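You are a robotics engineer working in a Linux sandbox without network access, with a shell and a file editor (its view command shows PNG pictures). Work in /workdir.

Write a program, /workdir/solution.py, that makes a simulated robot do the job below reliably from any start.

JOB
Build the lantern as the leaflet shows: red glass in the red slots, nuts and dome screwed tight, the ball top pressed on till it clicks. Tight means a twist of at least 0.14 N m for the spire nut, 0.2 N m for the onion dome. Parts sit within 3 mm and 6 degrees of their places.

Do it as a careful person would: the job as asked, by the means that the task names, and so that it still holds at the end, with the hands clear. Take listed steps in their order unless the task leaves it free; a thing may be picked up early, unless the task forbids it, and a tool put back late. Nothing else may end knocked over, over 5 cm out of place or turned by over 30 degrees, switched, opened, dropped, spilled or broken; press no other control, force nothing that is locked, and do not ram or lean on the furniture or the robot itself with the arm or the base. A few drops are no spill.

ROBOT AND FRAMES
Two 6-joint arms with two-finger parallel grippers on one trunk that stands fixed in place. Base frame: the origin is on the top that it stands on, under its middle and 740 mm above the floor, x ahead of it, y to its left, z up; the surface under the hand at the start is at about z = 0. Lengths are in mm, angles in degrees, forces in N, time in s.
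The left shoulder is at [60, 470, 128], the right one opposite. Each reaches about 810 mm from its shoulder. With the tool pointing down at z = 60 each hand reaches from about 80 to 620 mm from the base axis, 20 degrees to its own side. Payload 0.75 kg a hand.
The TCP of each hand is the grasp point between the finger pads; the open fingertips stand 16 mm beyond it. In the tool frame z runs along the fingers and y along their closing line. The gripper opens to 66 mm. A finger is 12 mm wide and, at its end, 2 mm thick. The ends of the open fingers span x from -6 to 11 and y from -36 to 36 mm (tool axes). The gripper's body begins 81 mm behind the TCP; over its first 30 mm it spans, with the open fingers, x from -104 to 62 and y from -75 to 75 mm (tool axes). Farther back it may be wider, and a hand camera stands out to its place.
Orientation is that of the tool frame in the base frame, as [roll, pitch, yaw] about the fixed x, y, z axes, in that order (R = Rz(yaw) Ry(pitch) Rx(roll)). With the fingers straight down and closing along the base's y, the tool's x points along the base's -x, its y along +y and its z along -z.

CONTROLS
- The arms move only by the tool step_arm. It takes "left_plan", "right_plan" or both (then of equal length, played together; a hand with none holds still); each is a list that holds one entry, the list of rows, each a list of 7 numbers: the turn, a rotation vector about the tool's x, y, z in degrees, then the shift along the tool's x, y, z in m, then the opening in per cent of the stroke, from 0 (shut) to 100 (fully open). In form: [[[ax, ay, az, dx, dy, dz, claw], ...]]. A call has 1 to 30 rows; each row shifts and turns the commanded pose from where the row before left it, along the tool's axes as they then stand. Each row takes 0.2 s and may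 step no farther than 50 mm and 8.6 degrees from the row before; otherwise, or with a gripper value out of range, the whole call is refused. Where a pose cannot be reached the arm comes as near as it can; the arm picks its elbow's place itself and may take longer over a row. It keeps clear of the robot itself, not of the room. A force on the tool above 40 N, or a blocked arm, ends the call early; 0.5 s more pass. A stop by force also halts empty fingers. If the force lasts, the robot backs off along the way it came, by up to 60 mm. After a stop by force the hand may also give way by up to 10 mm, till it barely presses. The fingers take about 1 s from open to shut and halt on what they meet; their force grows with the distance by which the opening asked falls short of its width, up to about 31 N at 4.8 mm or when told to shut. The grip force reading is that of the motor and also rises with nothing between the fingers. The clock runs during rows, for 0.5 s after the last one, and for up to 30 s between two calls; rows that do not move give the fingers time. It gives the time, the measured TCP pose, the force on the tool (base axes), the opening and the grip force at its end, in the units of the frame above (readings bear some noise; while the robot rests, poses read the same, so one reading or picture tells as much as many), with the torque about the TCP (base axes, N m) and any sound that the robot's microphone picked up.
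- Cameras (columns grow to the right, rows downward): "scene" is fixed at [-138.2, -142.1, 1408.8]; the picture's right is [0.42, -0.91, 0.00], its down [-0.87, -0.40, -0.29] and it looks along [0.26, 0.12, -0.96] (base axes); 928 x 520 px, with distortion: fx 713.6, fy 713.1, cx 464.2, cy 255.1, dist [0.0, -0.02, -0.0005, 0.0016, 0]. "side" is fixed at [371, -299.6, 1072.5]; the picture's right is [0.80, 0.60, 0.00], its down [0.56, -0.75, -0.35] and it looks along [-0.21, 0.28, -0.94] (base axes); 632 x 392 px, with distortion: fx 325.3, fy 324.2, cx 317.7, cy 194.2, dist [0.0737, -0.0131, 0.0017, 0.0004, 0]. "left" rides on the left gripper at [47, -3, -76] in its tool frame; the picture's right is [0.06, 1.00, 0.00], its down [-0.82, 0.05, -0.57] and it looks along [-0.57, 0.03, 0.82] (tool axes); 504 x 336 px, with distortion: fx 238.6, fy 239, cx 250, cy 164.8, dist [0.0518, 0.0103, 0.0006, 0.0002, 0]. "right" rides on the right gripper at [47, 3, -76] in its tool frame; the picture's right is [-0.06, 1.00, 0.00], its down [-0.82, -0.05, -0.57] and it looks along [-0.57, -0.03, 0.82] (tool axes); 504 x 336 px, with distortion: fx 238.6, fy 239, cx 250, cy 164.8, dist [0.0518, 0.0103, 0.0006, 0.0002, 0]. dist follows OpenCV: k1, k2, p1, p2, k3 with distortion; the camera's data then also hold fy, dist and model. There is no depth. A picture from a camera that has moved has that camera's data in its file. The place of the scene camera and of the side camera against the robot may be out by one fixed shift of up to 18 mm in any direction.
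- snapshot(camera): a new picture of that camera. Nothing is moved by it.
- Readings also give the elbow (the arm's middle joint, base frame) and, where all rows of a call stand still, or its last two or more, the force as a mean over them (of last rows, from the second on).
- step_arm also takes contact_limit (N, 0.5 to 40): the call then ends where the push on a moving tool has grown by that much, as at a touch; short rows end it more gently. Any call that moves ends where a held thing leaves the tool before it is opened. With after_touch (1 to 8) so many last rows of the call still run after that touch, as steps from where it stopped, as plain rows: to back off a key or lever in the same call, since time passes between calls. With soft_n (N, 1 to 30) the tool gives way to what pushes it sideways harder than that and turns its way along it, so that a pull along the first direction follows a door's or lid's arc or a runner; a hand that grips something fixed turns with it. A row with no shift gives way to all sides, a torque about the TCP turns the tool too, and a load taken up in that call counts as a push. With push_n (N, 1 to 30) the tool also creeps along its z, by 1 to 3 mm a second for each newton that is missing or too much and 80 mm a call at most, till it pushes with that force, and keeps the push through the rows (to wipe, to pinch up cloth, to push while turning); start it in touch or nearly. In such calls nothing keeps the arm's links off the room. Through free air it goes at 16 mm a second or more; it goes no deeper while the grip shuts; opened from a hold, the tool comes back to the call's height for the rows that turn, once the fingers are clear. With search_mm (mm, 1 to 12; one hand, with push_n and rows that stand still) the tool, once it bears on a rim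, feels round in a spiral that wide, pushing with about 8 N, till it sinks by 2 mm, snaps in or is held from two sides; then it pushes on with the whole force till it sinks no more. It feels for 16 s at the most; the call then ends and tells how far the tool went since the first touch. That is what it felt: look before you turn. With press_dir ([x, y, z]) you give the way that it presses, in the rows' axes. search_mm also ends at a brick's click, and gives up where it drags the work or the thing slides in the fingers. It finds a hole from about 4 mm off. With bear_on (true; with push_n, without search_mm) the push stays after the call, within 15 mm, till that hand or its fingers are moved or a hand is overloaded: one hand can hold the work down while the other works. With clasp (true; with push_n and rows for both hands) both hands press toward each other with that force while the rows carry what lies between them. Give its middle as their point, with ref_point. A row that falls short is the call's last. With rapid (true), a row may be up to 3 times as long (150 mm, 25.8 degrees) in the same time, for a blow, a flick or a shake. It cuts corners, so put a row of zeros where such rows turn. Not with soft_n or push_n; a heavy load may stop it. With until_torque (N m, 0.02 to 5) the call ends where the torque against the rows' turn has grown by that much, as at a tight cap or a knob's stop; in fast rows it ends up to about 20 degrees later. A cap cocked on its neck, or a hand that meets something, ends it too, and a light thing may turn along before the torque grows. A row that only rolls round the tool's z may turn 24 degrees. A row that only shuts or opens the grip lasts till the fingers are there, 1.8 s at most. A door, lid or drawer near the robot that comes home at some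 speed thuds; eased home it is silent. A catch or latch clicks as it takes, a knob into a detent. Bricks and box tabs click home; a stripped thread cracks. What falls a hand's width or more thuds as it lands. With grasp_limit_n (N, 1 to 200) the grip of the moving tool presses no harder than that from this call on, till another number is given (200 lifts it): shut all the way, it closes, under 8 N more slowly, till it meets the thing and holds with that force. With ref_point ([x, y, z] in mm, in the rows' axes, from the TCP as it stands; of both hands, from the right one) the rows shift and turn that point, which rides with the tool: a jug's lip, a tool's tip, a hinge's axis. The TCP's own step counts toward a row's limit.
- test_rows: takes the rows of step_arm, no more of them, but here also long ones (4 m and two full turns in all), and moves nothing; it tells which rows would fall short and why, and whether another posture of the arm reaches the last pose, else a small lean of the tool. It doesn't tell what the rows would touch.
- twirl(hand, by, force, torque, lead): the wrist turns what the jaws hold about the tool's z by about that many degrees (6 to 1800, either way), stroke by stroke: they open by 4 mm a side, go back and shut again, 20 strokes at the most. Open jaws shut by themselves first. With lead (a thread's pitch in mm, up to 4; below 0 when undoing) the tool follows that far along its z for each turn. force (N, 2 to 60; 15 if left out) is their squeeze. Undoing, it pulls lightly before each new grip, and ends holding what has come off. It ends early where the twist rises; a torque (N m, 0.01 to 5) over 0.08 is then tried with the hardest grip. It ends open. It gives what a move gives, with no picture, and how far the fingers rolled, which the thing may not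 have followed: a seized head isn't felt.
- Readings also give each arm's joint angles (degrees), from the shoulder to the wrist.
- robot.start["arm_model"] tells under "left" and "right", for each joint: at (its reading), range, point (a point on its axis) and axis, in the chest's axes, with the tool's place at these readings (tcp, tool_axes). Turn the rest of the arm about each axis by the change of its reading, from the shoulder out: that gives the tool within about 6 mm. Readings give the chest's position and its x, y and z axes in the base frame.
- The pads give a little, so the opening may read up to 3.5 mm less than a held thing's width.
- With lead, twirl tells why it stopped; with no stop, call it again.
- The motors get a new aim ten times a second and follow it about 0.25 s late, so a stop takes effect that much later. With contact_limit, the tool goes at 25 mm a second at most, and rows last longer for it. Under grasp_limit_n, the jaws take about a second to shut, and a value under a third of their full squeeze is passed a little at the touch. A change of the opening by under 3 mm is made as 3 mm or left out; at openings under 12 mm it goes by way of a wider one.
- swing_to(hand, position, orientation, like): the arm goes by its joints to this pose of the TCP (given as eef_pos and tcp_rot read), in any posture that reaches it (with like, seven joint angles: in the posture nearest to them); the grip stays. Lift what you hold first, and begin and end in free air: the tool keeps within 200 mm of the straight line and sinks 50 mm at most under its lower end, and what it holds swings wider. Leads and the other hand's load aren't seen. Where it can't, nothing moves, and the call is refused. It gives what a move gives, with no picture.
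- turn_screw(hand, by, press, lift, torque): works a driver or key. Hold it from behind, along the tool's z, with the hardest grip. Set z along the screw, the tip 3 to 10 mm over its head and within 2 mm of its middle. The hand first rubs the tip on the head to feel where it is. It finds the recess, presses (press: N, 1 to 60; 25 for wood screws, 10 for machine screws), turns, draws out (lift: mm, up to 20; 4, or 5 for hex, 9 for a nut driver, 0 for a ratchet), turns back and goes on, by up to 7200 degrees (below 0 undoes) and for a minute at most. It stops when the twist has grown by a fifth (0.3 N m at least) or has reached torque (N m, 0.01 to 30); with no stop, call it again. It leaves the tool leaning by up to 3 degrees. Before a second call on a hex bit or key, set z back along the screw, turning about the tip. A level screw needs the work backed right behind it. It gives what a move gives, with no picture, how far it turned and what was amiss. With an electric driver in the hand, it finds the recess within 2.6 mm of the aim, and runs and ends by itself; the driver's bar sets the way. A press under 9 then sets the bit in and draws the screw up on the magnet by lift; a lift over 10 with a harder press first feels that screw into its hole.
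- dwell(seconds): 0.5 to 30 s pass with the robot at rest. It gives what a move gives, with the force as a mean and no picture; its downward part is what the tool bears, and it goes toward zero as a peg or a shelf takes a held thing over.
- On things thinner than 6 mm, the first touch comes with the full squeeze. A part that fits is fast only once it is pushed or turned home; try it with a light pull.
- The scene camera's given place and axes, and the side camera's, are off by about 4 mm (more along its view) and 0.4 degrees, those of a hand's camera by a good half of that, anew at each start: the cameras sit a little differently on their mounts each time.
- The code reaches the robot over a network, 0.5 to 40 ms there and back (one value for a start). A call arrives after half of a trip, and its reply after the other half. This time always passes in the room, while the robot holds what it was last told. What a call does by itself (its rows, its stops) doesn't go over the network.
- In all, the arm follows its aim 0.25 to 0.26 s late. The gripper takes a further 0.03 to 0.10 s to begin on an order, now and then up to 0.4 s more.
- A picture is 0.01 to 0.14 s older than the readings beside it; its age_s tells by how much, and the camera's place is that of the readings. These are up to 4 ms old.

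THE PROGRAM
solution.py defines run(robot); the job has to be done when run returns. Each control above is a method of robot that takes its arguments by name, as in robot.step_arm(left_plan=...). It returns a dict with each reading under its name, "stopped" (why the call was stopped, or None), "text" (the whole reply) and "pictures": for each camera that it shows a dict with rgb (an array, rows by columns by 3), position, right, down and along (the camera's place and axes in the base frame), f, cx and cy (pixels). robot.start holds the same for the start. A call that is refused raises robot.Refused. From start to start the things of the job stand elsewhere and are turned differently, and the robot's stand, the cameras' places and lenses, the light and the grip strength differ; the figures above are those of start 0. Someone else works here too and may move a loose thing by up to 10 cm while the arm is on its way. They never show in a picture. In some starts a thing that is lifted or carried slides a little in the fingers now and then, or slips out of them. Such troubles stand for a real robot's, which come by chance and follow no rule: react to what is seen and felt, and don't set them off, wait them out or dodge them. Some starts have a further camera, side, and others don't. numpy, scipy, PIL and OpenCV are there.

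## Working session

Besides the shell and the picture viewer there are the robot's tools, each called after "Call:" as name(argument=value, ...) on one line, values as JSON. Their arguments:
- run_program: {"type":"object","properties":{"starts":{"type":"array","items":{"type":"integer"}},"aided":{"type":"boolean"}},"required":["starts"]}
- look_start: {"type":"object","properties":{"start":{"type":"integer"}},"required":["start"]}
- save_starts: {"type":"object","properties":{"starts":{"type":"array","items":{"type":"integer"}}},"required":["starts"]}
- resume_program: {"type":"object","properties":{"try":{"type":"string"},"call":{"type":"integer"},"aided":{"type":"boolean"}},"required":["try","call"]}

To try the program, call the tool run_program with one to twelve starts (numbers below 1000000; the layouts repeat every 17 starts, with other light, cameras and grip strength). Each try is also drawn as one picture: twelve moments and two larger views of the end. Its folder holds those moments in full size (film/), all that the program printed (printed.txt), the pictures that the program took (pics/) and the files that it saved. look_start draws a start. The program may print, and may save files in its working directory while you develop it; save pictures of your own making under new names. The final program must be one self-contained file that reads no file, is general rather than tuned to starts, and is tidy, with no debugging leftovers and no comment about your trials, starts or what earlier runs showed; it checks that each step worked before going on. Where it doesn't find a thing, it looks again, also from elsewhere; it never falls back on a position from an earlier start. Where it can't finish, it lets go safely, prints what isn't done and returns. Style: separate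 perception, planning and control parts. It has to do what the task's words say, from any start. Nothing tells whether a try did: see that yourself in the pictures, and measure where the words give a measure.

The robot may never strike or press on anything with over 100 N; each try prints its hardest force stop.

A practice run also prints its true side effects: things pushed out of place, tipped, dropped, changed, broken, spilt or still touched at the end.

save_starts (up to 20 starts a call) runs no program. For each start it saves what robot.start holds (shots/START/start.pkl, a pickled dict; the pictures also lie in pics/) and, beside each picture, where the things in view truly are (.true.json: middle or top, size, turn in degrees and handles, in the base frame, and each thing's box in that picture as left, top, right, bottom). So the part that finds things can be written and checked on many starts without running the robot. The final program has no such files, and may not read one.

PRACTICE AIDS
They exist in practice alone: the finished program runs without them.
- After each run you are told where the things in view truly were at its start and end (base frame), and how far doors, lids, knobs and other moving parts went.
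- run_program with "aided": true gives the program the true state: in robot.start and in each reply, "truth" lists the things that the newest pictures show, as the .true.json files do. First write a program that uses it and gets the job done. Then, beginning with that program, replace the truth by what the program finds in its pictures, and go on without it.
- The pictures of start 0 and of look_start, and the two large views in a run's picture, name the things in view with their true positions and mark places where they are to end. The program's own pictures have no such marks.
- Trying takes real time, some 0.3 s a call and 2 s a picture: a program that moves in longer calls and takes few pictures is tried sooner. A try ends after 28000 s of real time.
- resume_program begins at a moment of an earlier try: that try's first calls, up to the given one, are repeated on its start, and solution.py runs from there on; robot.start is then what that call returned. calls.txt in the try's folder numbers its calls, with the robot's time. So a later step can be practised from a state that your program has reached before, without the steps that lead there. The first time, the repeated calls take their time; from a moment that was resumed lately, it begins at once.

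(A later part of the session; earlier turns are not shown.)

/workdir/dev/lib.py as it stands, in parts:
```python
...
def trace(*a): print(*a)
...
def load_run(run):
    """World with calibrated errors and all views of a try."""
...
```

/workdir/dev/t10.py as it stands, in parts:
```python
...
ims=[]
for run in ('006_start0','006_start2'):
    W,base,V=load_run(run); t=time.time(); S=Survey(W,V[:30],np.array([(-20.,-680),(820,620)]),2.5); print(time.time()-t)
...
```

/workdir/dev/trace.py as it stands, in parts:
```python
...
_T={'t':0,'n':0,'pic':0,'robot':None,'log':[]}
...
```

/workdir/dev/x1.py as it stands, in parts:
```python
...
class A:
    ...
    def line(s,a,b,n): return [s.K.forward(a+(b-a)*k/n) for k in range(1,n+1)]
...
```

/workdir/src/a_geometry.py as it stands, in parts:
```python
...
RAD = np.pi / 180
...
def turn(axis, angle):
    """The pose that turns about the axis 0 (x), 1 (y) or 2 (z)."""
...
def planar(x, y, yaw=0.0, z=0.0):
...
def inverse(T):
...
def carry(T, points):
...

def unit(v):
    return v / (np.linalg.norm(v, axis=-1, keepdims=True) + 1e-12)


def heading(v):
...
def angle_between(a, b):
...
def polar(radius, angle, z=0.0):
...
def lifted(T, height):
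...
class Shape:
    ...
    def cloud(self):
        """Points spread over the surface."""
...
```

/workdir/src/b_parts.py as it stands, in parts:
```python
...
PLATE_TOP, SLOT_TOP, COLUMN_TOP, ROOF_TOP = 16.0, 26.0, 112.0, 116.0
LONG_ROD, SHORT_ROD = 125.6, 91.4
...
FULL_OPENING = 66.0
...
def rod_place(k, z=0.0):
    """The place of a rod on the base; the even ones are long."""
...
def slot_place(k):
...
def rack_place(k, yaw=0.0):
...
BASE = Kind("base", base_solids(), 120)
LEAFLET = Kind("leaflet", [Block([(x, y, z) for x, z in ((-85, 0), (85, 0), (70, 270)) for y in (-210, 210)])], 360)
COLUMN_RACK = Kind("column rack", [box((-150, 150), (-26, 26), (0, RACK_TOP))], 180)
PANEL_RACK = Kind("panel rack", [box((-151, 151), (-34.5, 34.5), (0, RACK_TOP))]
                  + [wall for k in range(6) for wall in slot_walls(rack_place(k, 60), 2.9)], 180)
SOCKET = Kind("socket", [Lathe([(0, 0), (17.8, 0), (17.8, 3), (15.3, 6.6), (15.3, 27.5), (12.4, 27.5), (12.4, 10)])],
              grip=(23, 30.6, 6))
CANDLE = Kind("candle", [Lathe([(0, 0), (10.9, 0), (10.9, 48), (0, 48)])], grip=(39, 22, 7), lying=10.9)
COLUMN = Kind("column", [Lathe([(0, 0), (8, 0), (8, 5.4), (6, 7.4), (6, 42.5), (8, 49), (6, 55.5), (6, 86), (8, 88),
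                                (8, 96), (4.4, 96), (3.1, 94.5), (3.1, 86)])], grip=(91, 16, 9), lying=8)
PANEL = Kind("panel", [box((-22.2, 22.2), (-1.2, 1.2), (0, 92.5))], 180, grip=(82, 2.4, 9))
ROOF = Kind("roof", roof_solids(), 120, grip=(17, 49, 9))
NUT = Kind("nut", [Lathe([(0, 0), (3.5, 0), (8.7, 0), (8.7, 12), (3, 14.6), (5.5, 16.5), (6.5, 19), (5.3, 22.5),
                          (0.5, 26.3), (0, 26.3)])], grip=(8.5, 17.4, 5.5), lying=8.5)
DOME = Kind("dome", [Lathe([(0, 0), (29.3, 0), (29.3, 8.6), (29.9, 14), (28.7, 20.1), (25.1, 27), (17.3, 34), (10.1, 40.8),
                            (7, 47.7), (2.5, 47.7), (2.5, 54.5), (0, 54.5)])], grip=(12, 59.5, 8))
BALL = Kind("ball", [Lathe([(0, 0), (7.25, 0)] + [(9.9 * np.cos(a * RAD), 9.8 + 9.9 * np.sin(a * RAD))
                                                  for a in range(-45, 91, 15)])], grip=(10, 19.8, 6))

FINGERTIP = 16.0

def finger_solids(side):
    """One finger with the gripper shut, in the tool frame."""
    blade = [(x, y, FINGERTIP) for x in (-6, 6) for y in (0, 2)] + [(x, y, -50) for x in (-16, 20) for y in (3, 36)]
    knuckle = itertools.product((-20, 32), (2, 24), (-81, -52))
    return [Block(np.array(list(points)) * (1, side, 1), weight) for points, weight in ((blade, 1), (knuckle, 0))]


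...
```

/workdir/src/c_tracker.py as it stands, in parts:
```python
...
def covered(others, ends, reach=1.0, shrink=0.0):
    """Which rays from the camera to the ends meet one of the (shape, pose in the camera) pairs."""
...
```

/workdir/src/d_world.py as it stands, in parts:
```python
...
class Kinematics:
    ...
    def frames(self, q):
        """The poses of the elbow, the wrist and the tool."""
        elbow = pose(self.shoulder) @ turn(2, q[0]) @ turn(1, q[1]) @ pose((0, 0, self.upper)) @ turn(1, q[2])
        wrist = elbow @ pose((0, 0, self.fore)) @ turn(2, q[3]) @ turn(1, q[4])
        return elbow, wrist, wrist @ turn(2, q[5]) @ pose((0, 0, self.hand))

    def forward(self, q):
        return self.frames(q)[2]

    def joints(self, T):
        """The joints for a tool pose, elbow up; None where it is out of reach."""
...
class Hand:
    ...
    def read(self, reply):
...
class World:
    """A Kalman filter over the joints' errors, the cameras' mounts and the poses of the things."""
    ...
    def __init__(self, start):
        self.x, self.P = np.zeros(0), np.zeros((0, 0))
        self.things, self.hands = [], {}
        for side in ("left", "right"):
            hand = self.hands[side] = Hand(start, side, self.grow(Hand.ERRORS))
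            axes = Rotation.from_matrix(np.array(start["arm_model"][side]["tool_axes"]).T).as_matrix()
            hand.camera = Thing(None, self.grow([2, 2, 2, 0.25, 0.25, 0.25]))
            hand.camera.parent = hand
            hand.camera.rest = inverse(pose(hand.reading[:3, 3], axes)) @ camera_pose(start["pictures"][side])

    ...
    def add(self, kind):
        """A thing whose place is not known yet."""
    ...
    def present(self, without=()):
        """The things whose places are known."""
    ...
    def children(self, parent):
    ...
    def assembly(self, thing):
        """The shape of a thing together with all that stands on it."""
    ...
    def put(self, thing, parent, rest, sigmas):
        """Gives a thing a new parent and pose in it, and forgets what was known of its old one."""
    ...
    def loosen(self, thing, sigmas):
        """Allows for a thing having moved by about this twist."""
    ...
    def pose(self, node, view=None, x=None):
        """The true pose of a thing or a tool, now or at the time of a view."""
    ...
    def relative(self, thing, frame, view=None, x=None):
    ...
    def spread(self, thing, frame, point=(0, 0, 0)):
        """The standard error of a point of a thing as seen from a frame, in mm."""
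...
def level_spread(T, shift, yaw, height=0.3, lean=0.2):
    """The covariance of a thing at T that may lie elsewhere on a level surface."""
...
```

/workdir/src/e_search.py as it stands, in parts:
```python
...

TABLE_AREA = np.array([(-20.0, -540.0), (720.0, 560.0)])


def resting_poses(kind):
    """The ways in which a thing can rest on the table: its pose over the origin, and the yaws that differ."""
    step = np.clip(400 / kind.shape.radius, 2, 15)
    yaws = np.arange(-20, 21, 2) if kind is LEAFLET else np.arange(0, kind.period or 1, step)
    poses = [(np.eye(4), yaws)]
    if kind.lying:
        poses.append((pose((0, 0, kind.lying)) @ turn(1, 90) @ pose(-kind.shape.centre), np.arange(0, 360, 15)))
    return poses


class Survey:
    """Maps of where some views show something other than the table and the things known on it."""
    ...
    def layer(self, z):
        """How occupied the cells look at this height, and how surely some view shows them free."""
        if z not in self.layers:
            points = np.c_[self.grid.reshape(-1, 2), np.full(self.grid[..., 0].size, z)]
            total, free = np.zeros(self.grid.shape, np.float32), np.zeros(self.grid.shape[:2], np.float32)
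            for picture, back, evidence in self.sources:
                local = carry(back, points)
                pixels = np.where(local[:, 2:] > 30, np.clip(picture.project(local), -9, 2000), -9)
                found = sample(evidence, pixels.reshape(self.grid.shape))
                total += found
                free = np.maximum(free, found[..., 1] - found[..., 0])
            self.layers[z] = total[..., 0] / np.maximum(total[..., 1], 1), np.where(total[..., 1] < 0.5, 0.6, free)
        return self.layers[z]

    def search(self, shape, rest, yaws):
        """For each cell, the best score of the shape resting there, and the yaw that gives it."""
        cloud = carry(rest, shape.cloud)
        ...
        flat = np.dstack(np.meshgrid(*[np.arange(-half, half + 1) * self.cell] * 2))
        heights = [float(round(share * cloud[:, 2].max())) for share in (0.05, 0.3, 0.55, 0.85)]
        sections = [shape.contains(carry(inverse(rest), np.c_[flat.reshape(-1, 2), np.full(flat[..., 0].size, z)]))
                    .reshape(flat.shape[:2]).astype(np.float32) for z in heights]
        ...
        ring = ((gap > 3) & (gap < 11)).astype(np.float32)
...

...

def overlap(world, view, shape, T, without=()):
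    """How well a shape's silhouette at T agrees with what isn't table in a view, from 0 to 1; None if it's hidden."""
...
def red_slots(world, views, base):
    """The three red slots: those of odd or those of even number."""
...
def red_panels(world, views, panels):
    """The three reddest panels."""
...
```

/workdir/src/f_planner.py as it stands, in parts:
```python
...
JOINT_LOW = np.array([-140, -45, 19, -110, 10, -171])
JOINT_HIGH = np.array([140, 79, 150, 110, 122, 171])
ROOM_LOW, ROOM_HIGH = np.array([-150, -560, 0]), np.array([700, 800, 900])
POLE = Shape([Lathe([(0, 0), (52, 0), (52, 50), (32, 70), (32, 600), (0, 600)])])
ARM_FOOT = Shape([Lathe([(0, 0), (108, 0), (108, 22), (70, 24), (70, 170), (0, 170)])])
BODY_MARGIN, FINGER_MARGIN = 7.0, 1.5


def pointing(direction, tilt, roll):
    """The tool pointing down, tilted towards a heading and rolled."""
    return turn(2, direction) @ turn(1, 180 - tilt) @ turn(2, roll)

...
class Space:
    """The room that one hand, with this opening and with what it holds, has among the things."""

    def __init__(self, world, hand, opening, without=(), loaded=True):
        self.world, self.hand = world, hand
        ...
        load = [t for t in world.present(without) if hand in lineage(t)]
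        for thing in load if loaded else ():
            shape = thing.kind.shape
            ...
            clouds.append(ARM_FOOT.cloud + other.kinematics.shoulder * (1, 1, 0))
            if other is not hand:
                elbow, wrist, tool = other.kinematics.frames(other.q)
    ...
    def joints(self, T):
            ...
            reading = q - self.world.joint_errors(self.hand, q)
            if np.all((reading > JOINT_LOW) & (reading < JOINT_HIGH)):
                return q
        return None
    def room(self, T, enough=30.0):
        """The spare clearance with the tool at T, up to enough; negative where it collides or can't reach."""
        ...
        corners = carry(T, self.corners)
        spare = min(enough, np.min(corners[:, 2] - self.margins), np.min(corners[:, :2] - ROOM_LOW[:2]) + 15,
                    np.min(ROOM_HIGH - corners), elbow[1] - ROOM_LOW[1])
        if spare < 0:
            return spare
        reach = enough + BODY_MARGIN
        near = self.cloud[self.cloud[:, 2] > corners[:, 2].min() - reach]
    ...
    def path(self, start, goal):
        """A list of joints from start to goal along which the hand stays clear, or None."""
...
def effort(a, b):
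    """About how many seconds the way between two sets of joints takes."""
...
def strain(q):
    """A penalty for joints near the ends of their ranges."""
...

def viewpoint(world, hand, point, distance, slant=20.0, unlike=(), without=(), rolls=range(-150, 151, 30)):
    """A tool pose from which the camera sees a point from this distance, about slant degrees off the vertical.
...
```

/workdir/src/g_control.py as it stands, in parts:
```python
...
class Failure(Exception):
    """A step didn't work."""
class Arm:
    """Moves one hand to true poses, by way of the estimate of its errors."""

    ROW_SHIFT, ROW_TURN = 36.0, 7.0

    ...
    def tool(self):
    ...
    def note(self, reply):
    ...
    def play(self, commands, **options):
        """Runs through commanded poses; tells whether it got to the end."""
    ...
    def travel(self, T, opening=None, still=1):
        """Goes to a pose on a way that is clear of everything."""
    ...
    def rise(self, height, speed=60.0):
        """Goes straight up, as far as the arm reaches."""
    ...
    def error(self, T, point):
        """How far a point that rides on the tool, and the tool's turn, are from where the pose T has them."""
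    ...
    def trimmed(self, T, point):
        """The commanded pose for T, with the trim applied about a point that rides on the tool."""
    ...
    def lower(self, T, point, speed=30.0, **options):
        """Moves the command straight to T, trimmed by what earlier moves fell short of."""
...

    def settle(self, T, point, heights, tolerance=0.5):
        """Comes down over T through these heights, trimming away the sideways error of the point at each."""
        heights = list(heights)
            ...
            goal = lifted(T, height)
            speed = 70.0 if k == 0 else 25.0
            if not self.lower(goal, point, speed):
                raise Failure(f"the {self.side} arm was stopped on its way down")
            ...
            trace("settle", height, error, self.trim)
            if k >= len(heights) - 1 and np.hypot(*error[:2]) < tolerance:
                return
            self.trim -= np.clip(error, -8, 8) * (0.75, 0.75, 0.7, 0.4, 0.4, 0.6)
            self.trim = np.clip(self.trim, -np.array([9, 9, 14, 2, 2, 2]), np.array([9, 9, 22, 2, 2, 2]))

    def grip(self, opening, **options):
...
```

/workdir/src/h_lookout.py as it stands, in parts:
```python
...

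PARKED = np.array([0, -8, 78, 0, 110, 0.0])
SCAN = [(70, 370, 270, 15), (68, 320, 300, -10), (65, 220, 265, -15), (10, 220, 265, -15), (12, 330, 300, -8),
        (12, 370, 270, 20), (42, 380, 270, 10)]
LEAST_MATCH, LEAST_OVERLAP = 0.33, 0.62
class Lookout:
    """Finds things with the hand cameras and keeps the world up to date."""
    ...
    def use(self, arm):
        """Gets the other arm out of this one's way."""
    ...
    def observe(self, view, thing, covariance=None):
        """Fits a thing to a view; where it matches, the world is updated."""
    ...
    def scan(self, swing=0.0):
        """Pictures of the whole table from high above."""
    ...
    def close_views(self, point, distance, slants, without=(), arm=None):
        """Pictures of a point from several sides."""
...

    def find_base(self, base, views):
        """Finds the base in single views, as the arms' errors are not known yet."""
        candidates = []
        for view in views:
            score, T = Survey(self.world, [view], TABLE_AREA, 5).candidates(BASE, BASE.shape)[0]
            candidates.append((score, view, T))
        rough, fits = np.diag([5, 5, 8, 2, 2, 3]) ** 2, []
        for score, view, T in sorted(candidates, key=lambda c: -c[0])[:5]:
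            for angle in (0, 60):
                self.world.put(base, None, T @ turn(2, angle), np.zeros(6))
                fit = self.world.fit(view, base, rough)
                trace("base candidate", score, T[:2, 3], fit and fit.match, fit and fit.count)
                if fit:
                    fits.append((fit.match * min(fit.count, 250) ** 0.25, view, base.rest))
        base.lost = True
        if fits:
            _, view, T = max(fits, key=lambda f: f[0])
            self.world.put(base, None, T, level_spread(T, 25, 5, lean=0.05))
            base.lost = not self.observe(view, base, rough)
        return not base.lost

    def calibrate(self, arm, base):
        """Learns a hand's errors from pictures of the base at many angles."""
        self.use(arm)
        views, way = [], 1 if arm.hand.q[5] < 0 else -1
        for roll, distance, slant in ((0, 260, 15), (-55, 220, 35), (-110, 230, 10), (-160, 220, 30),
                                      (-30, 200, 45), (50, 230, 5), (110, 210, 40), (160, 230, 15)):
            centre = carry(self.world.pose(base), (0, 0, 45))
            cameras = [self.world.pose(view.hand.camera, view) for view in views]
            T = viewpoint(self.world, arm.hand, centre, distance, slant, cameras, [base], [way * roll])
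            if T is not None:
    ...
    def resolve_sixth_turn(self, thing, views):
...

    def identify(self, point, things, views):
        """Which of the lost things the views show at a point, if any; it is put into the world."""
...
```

```bash
cd /workdir; python3 - <<'E'
def sub(f,*pairs):
    s=open(f).read()
    for a,b in zip(pairs[::2],pairs[1::2]):
        assert a in s,(f,a); s=s.replace(a,b)
    open(f,'w').write(s)
sub('src/a_geometry.py','''def unit(v):''','''def adjoint(T):
    """The matrix that takes a twist about the frame T to the same twist about the frame that T is given in."""
    A = np.kron(np.eye(2), T[:3, :3])
    A[:3, 3:] = np.cross(T[:3, 3], T[:3, :3].T).T * RAD
    return A


def unit(v):''')
sub('src/b_parts.py','FINGERTIP = 16.0','FINGERTIP, PAD_MIDDLE = 16.0, 3.0',
 'for x in (-6, 6) for y in (0, 2)] + [(x, y, -50) for x in (-16, 20) for y in (3, 36)]','for x in (-2, 8) for y in (0, 2)] + [(x, y, -50) for x in (-23, 20) for y in (3, 36)]',
 'itertools.product((-20, 32), (2, 24), (-81, -52))','itertools.product((-23, 32), (2, 30), (-81, -52))')
sub('src/d_world.py','[2, 2, 2, 0.25, 0.25, 0.25]','[1.6, 1.8, 3, 0.2, 0.2, 0.2]',
 '''        self.things, self.hands = [], {}
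''','''        self.things, self.hands = [], {}
        self.far_wall, self.right_wall = 680.0, -570.0
''',
'''        """The poses of the elbow, the wrist and the tool."""''','''        """The poses of the elbow, the wrist and the tool."""''',
'''    def forward(self, q):''','''    def elbow_back(self, q):
        """The corner of the upper arm, which stands out behind the elbow."""
        return carry(pose(self.shoulder) @ turn(2, q[0]) @ turn(1, q[1]), (-59, 0, self.upper - 12))

    def forward(self, q):''')
sub('src/e_search.py','''TABLE_AREA = np.array([(-20.0, -540.0), (720.0, 560.0)])''','''TABLE_AREA = np.array([(-20.0, -560.0), (780.0, 580.0)])''',
'''        """How occupied the cells look at this height, and how surely some view shows them free."""''','''        """How occupied the cells look at this height, and how surely some view shows each of them free."""''',
'''            self.layers[z] = total[..., 0] / np.maximum(total[..., 1], 1), np.where(total[..., 1] < 0.5, 0.6, free)
''','''            self.layers[z] = total[..., 0] / np.maximum(total[..., 1], 1) * (1 - free / 2), np.where(total[..., 1] < 0.5, 0.6, free)
''',
'''        heights = [float(round(share * cloud[:, 2].max())) for share in (0.05, 0.3, 0.55, 0.85)]
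''','''        heights = [3.0] if is_big(shape) else [float(round(share * cloud[:, 2].max())) for share in (0.1, 0.35, 0.6, 0.85)]
''',
'''def resting_poses(kind):''','''def is_big(shape):
    return shape.radius > 80


def resting_poses(kind):''',
'''def overlap(''','''def table_edges(world, views):
    """How far the table top reaches ahead and to the right; walls may stand there."""
    survey = Survey(world, views, ((150, -760), (860, -250)), 4)
    xs, ys = survey.grid[0, :, 0], survey.grid[:, 0, 1]
    free = survey.layer(0.0)[1] > 0.8
    far = xs[free[ys > -500].mean(axis=0) > 0.3]
    right = ys[free[:, (xs > 250) & (xs < 600)].mean(axis=1) > 0.3]
    return far.max(initial=world.far_wall), right.min(initial=world.right_wall)


def overlap(''')
sub('src/f_planner.py','''ROOM_LOW, ROOM_HIGH = np.array([-150, -560, 0]), np.array([700, 800, 900])
''','',
'''    def __init__(self, world, hand, opening, without=(), loaded=True):''','''    def __init__(self, world, hand, opening, without=(), alone=False):''',
'for thing in load if loaded else ():','for thing in load:',
'if other is not hand:','if other is not hand and not alone:',
'''        spare = min(enough, np.min(corners[:, 2] - self.margins), np.min(corners[:, :2] - ROOM_LOW[:2]) + 15,
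                    np.min(ROOM_HIGH - corners), elbow[1] - ROOM_LOW[1])
        if spare < 0:
            return spare
''','''        spare = min(enough, np.min(corners[:, 2] - self.margins), corners[:, 1].min() - self.world.right_wall - 5,
                    self.world.far_wall - 5 - corners[:, 0].max())
        if spare < 0:
            return spare
''',
'''            if np.all((reading > JOINT_LOW) & (reading < JOINT_HIGH)):
''','''            clear_of_wall = self.hand.kinematics.elbow_back(q)[1] > self.world.right_wall + 45
            if clear_of_wall and np.all((reading > JOINT_LOW) & (reading < JOINT_HIGH)):
''')
s=open('src/f_planner.py').read()
i=s.index('def viewpoint('); s=s[:i]+'''def viewpoint(world, hand, point, distance, slant, unlike=(), without=(), roll=None):
    """A tool pose from which the camera sees a point from this distance, about slant degrees off the vertical.

    Directions that differ from those of the cameras in unlike are preferred. With a roll, the point is in the middle.
    """
    space = Space(world, hand, FULL_OPENING)
    sights = [(-0.35, 0)] if roll is not None else [(-0.33, 0), (-0.25, -0.5), (-0.25, 0.5)]
    rolls = [roll] if roll is not None else [hand.q[5], *range(-150, 151, 50)]
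    leans = [(0, 0), *itertools.product(range(0, 360, 45), (15, 30, 45))]
    outward, options = heading(point - hand.kinematics.shoulder), []
    for (direction, tilt), angle, sight in itertools.product(leans, rolls, sights):
        T = pointing(outward + direction, tilt, angle + direction)
        ray = T[:3, :3] @ unit(np.array([*sight, 1]))
        T[:3, 3] = point - distance * ray - T[:3, :3] @ hand.camera.rest[:3, 3]
        q = space.joints(T) if T[2, 3] > 75 else None
        if q is not None:
            similar = sum(max(0, 1 - angle_between(ray, point - other[:3, 3]) / 45) for other in unlike)
            options.append((effort(hand.q, q) / 2 + 2 * strain(q) + abs(angle_between(ray, DOWN) - slant) / 15 + 4 * similar, T))
    others = [(t.kind.shape, world.pose(t)) for t in world.present(without)]
    probes = point + np.vstack([np.zeros(3), 12 * np.eye(3), -12 * np.eye(3)[:2]])
    fallback = None
    for _, T in sorted(options, key=lambda option: option[0])[:200]:
        if space.room(T) >= 15:
            back = inverse(T @ hand.camera.rest)
            if not covered([(shape, back @ at) for shape, at in others], carry(back, probes), 0.95).any():
                return T
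            fallback = T if fallback is None else fallback
    return fallback


def grip_pose(kind, yaw, tilt):
    """The tool in the frame of the part that it holds; it tilts about the fingers' closing line."""
    aside = 0 if kind in (NUT, DOME) and tilt == 0 else PAD_MIDDLE
    return planar(0, 0, yaw, kind.grip_height) @ turn(1, 180 - tilt) @ pose((-aside, 0, kind.beyond - FINGERTIP))


def vertical_cost(space, T, height):
    """The cost of coming straight down to a tool pose from this height, and the joints there."""
    top, bottom = space.joints(lifted(T, height)), space.joints(T)
    spare = -1 if top is None or bottom is None else 8
    for share in (0, 0.15, 0.4, 1.0):
        spare = min(spare, space.room(lifted(T, share * height), 8)) if spare >= 0 else spare
    if spare < 0:
        return np.inf, None
    return 2 * (strain(top) + strain(bottom)) + 3 * (1 - spare / 8) ** 2 + abs(bottom[5]) / 300, bottom


class Move:
    """A way to carry a part: the hand, the tool's pose in the part's frame, and the pose that the part is to get."""

    def __init__(self, cost, hand, grip, seat):
        self.cost, self.hand, self.grip, self.seat = cost, hand, grip, seat


def plan_move(world, part, seat, rise, tilts, hands):
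    """The best way to take a standing part and bring it down onto a seat from the height rise, or None."""
    kind, best = part.kind, Move(np.inf, None, None, None)
    yaws = range(0, 360, 180 if kind is PANEL else 15)
    for hand in hands:
        taking = Space(world, hand, kind.opening, [part], alone=True)
        leaving = Space(world, hand, kind.width + RELEASE, [part], alone=True)
        switch = 1.0 * (np.abs(hand.q - PARKED).max() < 12)
        for tilt in tilts:
            cost = switch + (tilt / 25) ** 2 + 0.3 * (tilt < 0)
            if cost >= best.cost:
                continue
            picks = [(yaw, *vertical_cost(taking, world.pose(part) @ grip_pose(kind, yaw, tilt), HOVER)) for yaw in yaws]
            picks = [pick for pick in picks if pick[1] < np.inf]
            places = [(yaw, *vertical_cost(leaving, seat @ grip_pose(kind, yaw, tilt), rise)) for yaw in yaws if picks]
            for (yaw1, cost1, q1), (yaw2, cost2, q2) in itertools.product(picks, places):
                if cost2 < np.inf and (yaw2 - yaw1) % (kind.period or 1) == 0:
                    total = cost + cost1 + cost2 + (effort(hand.q, q1) + effort(q1, q2)) / 6
                    if total < best.cost:
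                        best = Move(total, hand, grip_pose(kind, yaw1, tilt), seat @ turn(2, yaw2 - yaw1))
    return best if best.hand else None
'''
s=s.replace('''BODY_MARGIN, FINGER_MARGIN = 7.0, 1.5
''','''BODY_MARGIN, FINGER_MARGIN = 7.0, 1.5
PARKED = np.array([0, -8, 78, 0, 110, 0.0])
DOWN = np.array([0, 0, -1.0])
HOVER, RELEASE = 45.0, 12.0
TILTS = (0, 10, -10, 20, -20, 28, -28, 36, -36, 44, -44)
''')
open('src/f_planner.py','w').write(s)
sub('src/g_control.py','ROW_SHIFT, ROW_TURN = 36.0, 7.0','ROW_SHIFT, ROW_TURN = 42.0, 8.0',
'''    def settle(self, T, point, heights, tolerance=0.5):
        """Comes down over T through these heights, trimming away the sideways error of the point at each."""''',
'''    def settle(self, T, point, heights, tolerance=(0.5, 1.5, 1.0)):
        """Comes down over T through these heights, trimming away the error of the point at each.

        It goes on in small steps till the errors sideways, in height and in yaw are within the tolerance.
        """''',
'if k >= len(heights) - 1 and np.hypot(*error[:2]) < tolerance:','if k >= len(heights) - 1 and np.all(np.abs([np.hypot(*error[:2]), error[2], error[5]]) < tolerance):',
'''            self.trim -= np.clip(error, -8, 8) * (0.75, 0.75, 0.7, 0.4, 0.4, 0.6)
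            self.trim = np.clip(self.trim, -np.array([9, 9, 14, 2, 2, 2]), np.array([9, 9, 22, 2, 2, 2]))
''','''            self.trim = np.clip(self.trim - error * self.TRIM_GAIN, -self.TRIM_LIMIT, self.TRIM_LIMIT)
''',
'''    ROW_SHIFT, ROW_TURN = 42.0, 8.0
''','''    ROW_SHIFT, ROW_TURN = 42.0, 8.0
    TRIM_GAIN, TRIM_LIMIT = np.array([0.75, 0.75, 0.7, 0.4, 0.4, 0.6]), np.array([9, 9, 22, 2, 2, 2])
''',
'''            speed = 70.0 if k == 0 else 25.0
            if not self.lower(goal, point, speed):''','''            if not self.lower(goal, point, 30.0 if k else 50.0):''')
sub('src/h_lookout.py','''PARKED = np.array([0, -8, 78, 0, 110, 0.0])
''','','viewpoint(self.world, arm.hand, centre, distance, slant, cameras, [base], [way * roll])','viewpoint(self.world, arm.hand, centre, distance, slant, cameras, [base], way * roll)')
s=open('src/h_lookout.py').read()
i=s.index('    def find_base'); j=s.index('    def calibrate')
s=s[:i]+'''    def find_base(self, base, views):
        """Finds the base in single views, as the arms' errors are not known yet."""
        candidates = [(score, view, T) for view in views
                      for score, T in Survey(self.world, [view], TABLE_AREA, 5).candidates(BASE, BASE.shape, 2)]
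        rough, fits = np.diag([5, 5, 8, 2, 2, 3]) ** 2, []
        for score, view, T in sorted(candidates, key=lambda c: -c[0])[:12]:
            self.world.put(base, None, T, np.zeros(6))
            fit = self.world.fit(view, base, rough)
            trace("base candidate", score, T[:2, 3], fit and fit.match, fit and fit.count)
            if fit:
                fits.append((fit.match * min(fit.count, 500) ** 0.3, view, T))
        base.lost = True
        if fits:
            _, view, T = max(fits, key=lambda f: f[0])
            self.world.put(base, None, T, level_spread(T, 25, 5, lean=0.05))
            base.lost = not self.observe(view, base, rough)
        return not base.lost

    def find_surroundings(self, leaflet, views):
        """Notes the leaflet and the walls, which the arms have to keep clear of."""
        leaflet.lost = True
        score, T = Survey(self.world, views, TABLE_AREA, 5).candidates(LEAFLET, LEAFLET.shape)[0]
        trace("leaflet", score, T[:2, 3], heading(T[:, 0]))
        if score > 0.3:
            self.world.put(leaflet, None, T, np.zeros(6))

'''+s[j:]
i=s.index('    def identify')
s=s[:i]+'''    def settle_on(self, thing, T, views):
        """Puts a found thing into the world and fits it to the views that show it best."""
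        big, shape = is_big(thing.kind.shape), self.world.assembly(thing)
        self.world.put(thing, None, T, level_spread(T, 4 if big else 2, 2 if big else 10))
        shown = [view for view in views if overlap(self.world, view, shape, T, [thing, *self.world.children(thing)])]
        shown.sort(key=lambda view: np.linalg.norm(self.world.relative(thing, view.hand.camera, view)[:3, 3]))
        seen = [view for view in shown[:4] if self.observe(view, thing)]
        if thing.kind.period == 120:
            self.resolve_sixth_turn(thing, seen)

    def discover_big(self, things, views, area):
        survey = Survey(self.world, views, area, 4)
        options = [(score, thing, T) for thing in things for score, T in survey.candidates(thing.kind, thing.kind.shape, 2)]
        taken = []
        for score, thing, T in sorted(options, key=lambda option: -option[0]):
            trace("big", thing.kind.name, score, T[:2, 3])
            if thing.lost and score > 0.6 and all(np.linalg.norm(T[:2, 3] - p) > 50 for p in taken):
                self.settle_on(thing, T, views)
                taken.append(T[:2, 3])

    def identify(self, point, things, views):
        """Which of some lost small things the views show near a point, if any; it is put into the world."""
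        options, survey = [], Survey(self.world, views, (point[:2] - 85, point[:2] + 85), 1.0)
        for thing in {thing.kind: thing for thing in things}.values():
            for _, T in survey.candidates(thing.kind, thing.kind.shape, around=point):
                overlaps = [overlap(self.world, view, thing.kind.shape, T) for view in views]
                options.append((np.mean([o for o in overlaps if o is not None] or 0), thing, T))
        trace("identify", point, [(t.kind.name, round(s, 2), round(T[2, 2])) for s, t, T in options])
        score, thing, T = max(options, key=lambda option: option[0])
        if score < LEAST_OVERLAP:
            return None
        self.settle_on(thing, T, views)
        return thing

    def discover_small(self, things, views, area):
        """Looks closely at the likely places of lost small things; returns those at which none was found."""
        survey, spots, empty = Survey(self.world, views, area, 2.5), [], []
        for kind in {thing.kind.name: thing.kind for thing in things}.values():
            for score, T in survey.candidates(kind, kind.shape, 2 + sum(t.kind is kind for t in things)):
                spots.append((score, carry(T, kind.shape.centre), kind.width / 2))
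        distinct = []
        for score, point, radius in sorted(spots, key=lambda spot: -spot[0]):
            if score > 0.3 and all(np.linalg.norm((point - p)[:2]) > r + radius for _, p, r in distinct):
                distinct.append((score, point, radius))
        while distinct and any(thing.lost for thing in things):
            here = min(self.arms, key=self.is_parked).tool[:3, 3]
            distinct.sort(key=lambda spot: np.linalg.norm(spot[1] - here) / 1000 - min(spot[0], 0.6))
            score, point, _ = distinct.pop(0)
            trace("spot", score, point)
            close = self.close_views(point, 165, (20, 30))
            if not close or not self.identify(point, [thing for thing in things if thing.lost], close):
                empty.append(point)
        return empty

    def discover(self, things, views, area=TABLE_AREA):
        big = [thing for thing in things if thing.lost and is_big(thing.kind.shape)]
        small = [thing for thing in things if thing.lost and thing not in big]
        if big:
            self.discover_big(big, views, area)
        return self.discover_small(small, views, area) if small else []

    def search_near(self, things, point):
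        """Looks for lost things round a point."""
        views = self.close_views(point * (1, 1, 0), 300, (10, 25, 25))
        self.discover(things, views, np.clip((point[:2] - 300, point[:2] + 300), *TABLE_AREA))

    def find(self, things, places=()):
        """Finds lost things: round the places where they were last seen, else anywhere on the table."""
        places = list(places)
        for swing in (8, -8, 0):
            for point in places[:3]:
                if any(thing.lost for thing in things):
                    self.search_near(things, point)
            if not any(thing.lost for thing in things):
                return
            places = self.discover(things, self.scan(swing))
        missing = [thing.kind.name for thing in things if thing.lost]
        if missing:
            raise Failure("can't find: " + ", ".join(missing))
'''
open('src/h_lookout.py','w').write(s)
E
cat > src/i_handling.py <<'E'

# ======================================================================================
# Skills: handling
# ======================================================================================

class Missing(Failure):
    """A part is not where it was believed to be."""


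class Handler:
    """Takes parts and fits them, checking each stage."""

    def __init__(self, lookout):
        self.lookout, self.world = lookout, lookout.world

    def arm_of(self, hand):
        return next(arm for arm in self.lookout.arms if arm.hand is hand)

    def grip_spread(self, part, sigmas):
        """The covariance of a held part that may shift and turn about the grip, with sigmas in the tool's axes."""
        about = pose((0, 0, part.kind.grip_height), part.rest[:3, :3].T)
        return adjoint(about) @ np.diag(np.square(sigmas)) @ adjoint(about).T

    def attach(self, part, hand):
        """Notes a part as held: the fingers have centred it and lined it up."""
        T = self.world.relative(part, hand)
        grip_point = carry(T, (0, 0, part.kind.grip_height))
        z = unit(T[:3, 2] * (1, 0, 1))
        y = np.array([0, np.sign(T[1, 1]), 0]) if part.kind is PANEL else unit(np.cross(z, T[:3, 0]))
        T = pose(grip_point * (1, 0, 1), np.array([np.cross(y, z), y, z]).T) @ pose((0, 0, -part.kind.grip_height))
        self.world.put(part, hand, T, np.zeros(6))
        self.world.loosen(part, self.grip_spread(part, (0.7, 0.3, 0.7, 0.4, 1.5, 1.0 if part.kind is ROOF else 0.3)))

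    def take(self, move, part):
        arm, kind = self.lookout.use(self.arm_of(move.hand)), part.kind
        pad = np.array([PAD_MIDDLE, 0, FINGERTIP - kind.beyond])
        arm.travel(lifted(self.world.pose(part) @ move.grip, HOVER), kind.opening)
        view = arm.view()
        if part.parent:
            self.lookout.observe(view, part.parent)
        self.world.loosen(part, level_spread(self.world.pose(part), 0.7, 1.0, 0.1, 0.1))
        if not self.lookout.observe(view, part):
            raise Missing(f"the {kind.name} is not where it was")
        arm.settle(self.world.pose(part) @ move.grip, pad, (16, 5, 0), (0.9, 1.2, 2.0))
        self.lookout.observe(arm.view(), part)
        width = arm.grip(0)
        trace("gripped", kind.name, width, arm.reply[arm.side + "_grip_force"])
        self.attach(part, arm.hand)
        arm.rise(35)
        trace("lifted", arm.hand.width, self.world.pose(part)[:3, 3])
        return arm

    def check_held(self, arm, part, *others):
        """Measures how a part sits in the fingers, and the things near it."""
        view = arm.view()
        for other in others:
            self.lookout.observe(view, other)
        self.world.loosen(part, self.grip_spread(part, (1.0, 0.05, 2.0, 0.1, 2.5, 1.0 if part.kind is ROOF else 0.05)))
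        seen = self.lookout.observe(view, part)
        trace("held", seen, arm.hand.width, self.world.x[part.index], "spread", self.world.spread(part, others[0] if others else None))
        return seen

    def tool_for(self, arm, part, seat):
        """The tool pose that puts a held part on a seat, and the part's foot in the tool frame."""
        held = self.world.relative(part, arm.hand)
        return seat @ inverse(held), held[:3, 3]

    def height_over(self, part, seat):
        return self.world.pose(part)[2, 3] - seat[2, 3]

    def bring_over(self, arm, part, host, place, entry):
        """Holds a part just over the height where it starts to enter its place on a host."""
        T, foot = self.tool_for(arm, part, self.world.pose(host) @ place)
        arm.travel(lifted(T, entry + 25), still=0)
        arm.settle(T, foot, [entry + 9], (9, 9, 9))
        self.check_held(arm, part, host)
        T, foot = self.tool_for(arm, part, self.world.pose(host) @ place)
        arm.settle(T, foot, (entry + 5, entry + 3), (0.45, 1.5, 0.35 if part.kind is ROOF else 1.5))
        return T, foot

    def sink(self, arm, part, seat, height, speed=20.0):
        """Commands a held part down to a height over its seat and tells which it has reached."""
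        T, foot = self.tool_for(arm, part, seat)
        arm.lower(lifted(T, height), foot, speed)
        trace("sink", height, "reached", self.height_over(part, seat), arm.error(lifted(T, height), foot), arm.reply[arm.side + "_force"])
        return self.height_over(part, seat)

    def wriggle(self, arm, part, seat, height, goal):
        """Circles with a part that bears on a rim, till it has sunk under the goal height."""
        T, foot = self.tool_for(arm, part, seat)
        middle = arm.trimmed(lifted(T, height), foot)
        for radius in (1.5, 3, 4.5):
            arm.play([pose(polar(radius, 45 * k)) @ middle for k in range(9)] + [middle])
            trace("wriggle", radius, self.height_over(part, seat))
            if self.height_over(part, seat) < goal:
                return True
        return False

    def let_go(self, arm, part, host, place, sigmas=(1, 1, 2, 1, 1, 0.5)):
        arm.grip(min(part.kind.width + RELEASE, FULL_OPENING))
        self.world.put(part, host, place, sigmas)
        arm.rise(45)

    def check_placed(self, arm, part):
        arm.grip(FULL_OPENING) if False else None
        view = arm.view()
        self.lookout.observe(view, part.parent) if part.parent else None
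        seen = self.lookout.observe(view, part)
        trace("placed", part.kind.name, seen, self.world.x[part.index])

    def slide_on(self, part, host, place, entry):
        """Fits a part that simply slides down onto its place."""
        move = plan_move(self.world, part, self.world.pose(host) @ place, entry + 25, TILTS, self.world.hands.values())
        if move is None:
            raise Failure(f"no arm can bring the {part.kind.name} to its place")
        trace("move", part.kind.name, move.hand.side, move.cost, "tilt", 180 - angle_between(move.grip[:3, 2], -DOWN), move.grip[2, 0])
        place = inverse(self.world.pose(host)) @ move.seat
        arm = self.take(move, part)
        if part.kind is PANEL:
            outward = pose(9 * unit(place[:3, 3] * (1, 1, 0)))
            T, foot = self.tool_for(arm, part, self.world.pose(host) @ outward @ place)
            arm.travel(lifted(T, entry + 20), still=0)
            arm.settle(T, foot, [entry - 10, 26], (9, 9, 9))
            self.check_held(arm, part, host)
            entry = SLOT_TOP - PLATE_TOP
            T, foot = self.tool_for(arm, part, self.world.pose(host) @ outward @ place)
            arm.settle(T, foot, [entry + 10], (9, 9, 9))
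            T, foot = self.tool_for(arm, part, self.world.pose(host) @ place)
            arm.settle(T, foot, (entry + 7, entry + 5, entry + 3), (0.6, 1.5, 1.0))
        else:
            self.bring_over(arm, part, host, place, entry)
        seat = self.world.pose(host) @ place
        first, inside = max(entry - 10, -5), max(entry - 4, 2)
        if self.sink(arm, part, seat, first) > inside:
            self.wriggle(arm, part, seat, first, inside)
        self.sink(arm, part, seat, -5, 40)
        self.let_go(arm, part, host, place)
        self.check_placed(arm, part)
E
cat > dev/state.py <<'E'


def save_state(L,name,**extra):
    W=L.world; nodes=[None]+list(W.hands.values())+W.things
    d=dict(x=W.x,P=W.P,things=[(t.kind.name,nodes.index(t.parent),t.rest,t.lost) for t in W.things],walls=(W.far_wall,W.right_wall),
           cams=[h.camera.rest for h in W.hands.values()],kin=[h.kinematics.__dict__ for h in W.hands.values()],arms=[(a.command,a.opening,a.trim) for a in L.arms],extra=extra,n=_T['n'])
    pickle.dump(d,open(f'state_{name}.pkl','wb')); trace('CHECKPOINT',name,'call',_T['n'])
def load_state(robot,path):
    d=pickle.load(open(path,'rb')); s=int(path.split('start')[1].split('/')[0].split('_')[0])
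    L=Lookout.__new__(Lookout); W=L.world=World(pickle.load(open(f'/workdir/shots/{s%17}/start.pkl','rb')))
    kinds={k.name:k for k in globals().values() if isinstance(k,Kind)}
    for t in d['things']: W.add(kinds[t[0]])
    nodes=[None]+list(W.hands.values())+W.things
    for t,(_,p,r,l) in zip(W.things,d['things']): t.parent,t.rest,t.lost=nodes[p],r,l
    W.x,W.P=d['x'],d['P']; W.far_wall,W.right_wall=d['walls']
    for h,c,k in zip(W.hands.values(),d['cams'],d['kin']):
        h.camera.rest=c; h.kinematics.__dict__.update(k)
        if robot and 'left_eef_pos' in robot.start: h.read(robot.start)
    L.arms=[Arm(robot,W,s) for s in('left','right')]
    for a,(c,o,t) in zip(L.arms,d['arms']): a.command,a.opening,a.trim=c,o,t
    if robot and 'left_eef_pos' not in robot.start: L.arms[0].note(robot.dwell(seconds=0.5))
    _T['n']=d['n']
    return L,d['extra']
E
cat > dev/x3.py <<'E'


def setup(robot):
    L=Lookout(robot); W=L.world
    base=W.add(BASE); leaflet=W.add(LEAFLET); crack=W.add(COLUMN_RACK); prack=W.add(PANEL_RACK)
    cols=[W.add(COLUMN) for k in range(6)]; pans=[W.add(PANEL) for k in range(6)]
    for k in range(6):
        W.put(cols[k],crack,rack_place(k),[1,1,.2,.5,.5,0]); W.put(pans[k],prack,rack_place(k,60),[1,.5,.3,2.5,.3,1])
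    rest=[W.add(k) for k in (ROOF,SOCKET,CANDLE,DOME,BALL,NUT,NUT,NUT)]
    views=L.scan()
    trace(L.find_base(base,views), W.pose(base)[:2,3])
    L.find_surroundings(leaflet,views)
    cal=[]
    for a in L.arms[::-1]: cal+=L.calibrate(a,base); trace(a.side,W.x[a.hand.index],W.x[a.hand.camera.index])
    L.resolve_sixth_turn(base,cal[::3])
    L.find_surroundings(leaflet,views+cal)
    W.far_wall,W.right_wall=table_edges(W,views); trace('walls',W.far_wall,W.right_wall)
    reds=red_slots(W,cal,base)
    pickle.dump((W.x,W.P,base.rest),open('w.pkl','wb'))
    L.find([crack,prack]+rest,L.discover([crack,prack]+rest,views+cal))
    redp=[pans.index(p) for p in red_panels(W,views+cal,pans)]
    for t in W.things: trace(t.kind.name,t.lost,W.pose(t)[:3,3],heading(W.pose(t)[:,0]),W.pose(t)[2,2])
    save_state(L,'found',reds=reds,redp=redp)
    return L,dict(reds=reds,redp=redp)
def run(robot):
    L,ex=setup(robot); W=L.world; H=Handler(L)
    of=lambda k:[t for t in W.things if t.kind is k]
    base=of(BASE)[0]
    def attempt(part,*a):
        for k in range(2):
            try: return H.slide_on(part,*a)
            except Missing as e:
                trace(e); p=W.pose(part)[:3,3]; part.lost=True; L.find([part],[p])
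    attempt(of(SOCKET)[0],base,planar(0,0,0,PLATE_TOP),6); save_state(L,'socket',**ex)
    attempt(of(CANDLE)[0],base,planar(0,0,0,PLATE_TOP+6),22); save_state(L,'candle',**ex)
    sh=W.hands['left'].kinematics.shoulder
    order=sorted(range(6),key=lambda k:-np.linalg.norm((W.pose(base)@rod_place(k))[:2,3]-sh[:2]))
    cols=sorted(of(COLUMN),key=lambda c:W.pose(c)[1,3])
    for k,c in zip(order,cols):
        attempt(c,base,rod_place(k,PLATE_TOP),(SHORT_ROD if k%2 else LONG_ROD)-PLATE_TOP); save_state(L,f'column{k}',**ex)
E
python3 dev/build.py dev/x3.py dev/state.py dev/trace.py; cd dev; export OMP_NUM_THREADS=1 OPENBLAS_NUM_THREADS=1; cat > t12.py <<'E'
from lib import *
for run in ('006_start0','006_start2'):
    W,base,V=load_run(run); L=Lookout.__new__(Lookout); L.world=W; t=time.time()
    leaflet=W.add(LEAFLET); crack=W.add(COLUMN_RACK); prack=W.add(PANEL_RACK); roof=W.add(ROOF)
    cols=[W.add(COLUMN) for k in range(6)]; pans=[W.add(PANEL) for k in range(6)]
    for k in range(6):
        W.put(cols[k],crack,rack_place(k),[1,1,.2,.5,.5,0]); W.put(pans[k],prack,rack_place(k,60),[1,.5,.3,2.5,.3,1])
    L.find_surroundings(leaflet,V[:30]); W.far_wall,W.right_wall=table_edges(W,V[:14]); print(W.far_wall,W.right_wall,time.time()-t)
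    L.discover_big([crack,prack,roof],V[:30],TABLE_AREA); print(time.time()-t)
    for x in (crack,prack,roof): print(W.pose(x)[:3,3],heading(W.pose(x)[:,0]))
    for h in W.hands.values(): h.q=PARKED.copy()
    for k in range(6):
        t=time.time(); m=plan_move(W,cols[0],W.pose(base)@rod_place(k,16),(SHORT_ROD if k%2 else LONG_ROD)-16+25,TILTS,W.hands.values())
        m2=plan_move(W,pans[0],W.pose(base)@slot_place(k),96+20,TILTS,W.hands.values())
        print(k,[m and (m.hand.side,round(m.cost,1),round(180-angle_between(m.grip[:3,2],-DOWN))) for m in (m,m2)],time.time()-t)
    m=plan_move(W,roof,W.pose(base)@planar(0,0,0,112),40,TILTS,W.hands.values()); print(m and (m.hand.side,round(m.cost,1),round(180-angle_between(m.grip[:3,2],-DOWN))))
    L.find_base(base,V[:14])
E
python3 t12.py
```

```text
leaflet 0.59385175 [560.  10.] -2.0
690 -576 1.473961591720581
big column rack 0.8089235 [140. 252.]
big panel rack 0.8037337 [140. 256.]
big roof 0.7904042 [ 272. -192.]
sixth turn gain roof 0.4931244640213073
big roof 0.5913551 [292. 408.]
big panel rack 0.59042925 [292. 324.]
big column rack 0.54409754 [188. 384.]
5.384756088256836
[139.56 254.06  -0.15] 70.11565652480238
[0. 0. 0.] 0.0
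[ 271.25 -191.11   -0.17] 67.66196677014399
0 [('left', np.float64(2.4), 10), ('left', np.float64(2.4), 0)] 0.4585909843444824
1 [('left', np.float64(1.9), 0), ('left', np.float64(2.6), 0)] 0.39395952224731445
2 [('left', np.float64(1.9), 0), ('left', np.float64(2.3), 0)] 0.3931255340576172
3 [('left', np.float64(2.2), 10), ('right', np.float64(2.7), 0)] 0.4679696559906006
4 [('right', np.float64(2.7), 20), ('right', np.float64(2.7), 10)] 0.5824334621429443
5 [('right', np.float64(2.6), 20), ('right', np.float64(3.8), 20)] 0.5076236724853516
('right', np.float64(2.2), 10)
base candidate 0.55760884 [315. 390.] 0.17476676109144726 673
base candidate 0.51690114 [300. 245.] 0.11060349707050851 764
base candidate 0.51425964 [290. 405.] 0.1273540576488763 760
base candidate 0.50620425 [310. 365.] 0.2748371921879953 237
base candidate 0.4977626 [305. 245.] 0.18172470347308659 487
base candidate 0.4918933 [325. 460.] 0.16407543614010134 435
base candidate 0.48264334 [305. 245.] 0.1782167778945613 570
base candidate 0.3487367 [ 465. -345.] 0.0823213055866297 440
base candidate 0.33422422 [295. 195.] 0.1195550918949029 356
base candidate 0.3009939 [715. 400.] 0.022761465809161743 634
base candidate 0.28935504 [710. 450.] 0.02721829133837172 613
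base candidate 0.2823608 [ 715. -425.] 0.028095251183862042 637
leaflet 0.57289714 [590.  30.] -4.0
734 -628 1.4479987621307373
big column rack 0.8923136 [268. 240.]
big panel rack 0.8033681 [272. 240.]
big roof 0.7836199 [ 300. -296.]
sixth turn gain roof -0.6948868808927909
big roof 0.62790525 [380. 324.]
big column rack 0.51011384 [244. 372.]
big panel rack 0.49159792 [ 372. -332.]
4.902390003204346
[267.56 240.98  -0.23] 100.1171370823863
[0. 0. 0.] 0.0
[ 297.88 -296.03   -0.21] 90.4699014907581
0 [('left', np.float64(1.6), 0), ('left', np.float64(2.5), 0)] 0.3228888511657715
1 [('left', np.float64(1.6), 0), ('right', np.float64(2.4), 0)] 0.3270378112792969
2 [('left', np.float64(2.3), 20), ('right', np.float64(2.7), 0)] 0.4482548236846924
3 [('left', np.float64(2.7), 20), ('right', np.float64(2.5), 0)] 0.5023188591003418
4 [('left', np.float64(3.0), 28), ('right', np.float64(2.7), 10)] 0.4710814952850342
5 [('left', np.float64(1.8), 10), ('left', np.float64(2.4), 0)] 0.29686450958251953
('right', np.float64(1.8), 0)
base candidate 0.5272129 [405. 315.] 0.2036673801791785 551
base candidate 0.486641 [400. 145.] 0.16456623714378166 833
base candidate 0.48531622 [380. 320.] 0.16663343328473515 716
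base candidate 0.4745993 [395. 160.] 0.2204273502201292 467
base candidate 0.47387114 [395. 160.] 0.21623584832342793 521
base candidate 0.46143997 [415. 135.] 0.18227984951590107 607
base candidate 0.44710207 [450. 430.] 0.1251411112784656 399
base candidate 0.43512174 [410. 305.] 0.16302085309362982 313
base candidate 0.39498886 [405. 355.] 0.17099896057599898 783
base candidate 0.36255038 [ 445. -430.] 0.0921965405371599 429
base candidate 0.33586833 [375. 160.] 0.13561937884459463 566
base candidate 0.32465324 [405. 370.] 0.20632909963147522 345
```

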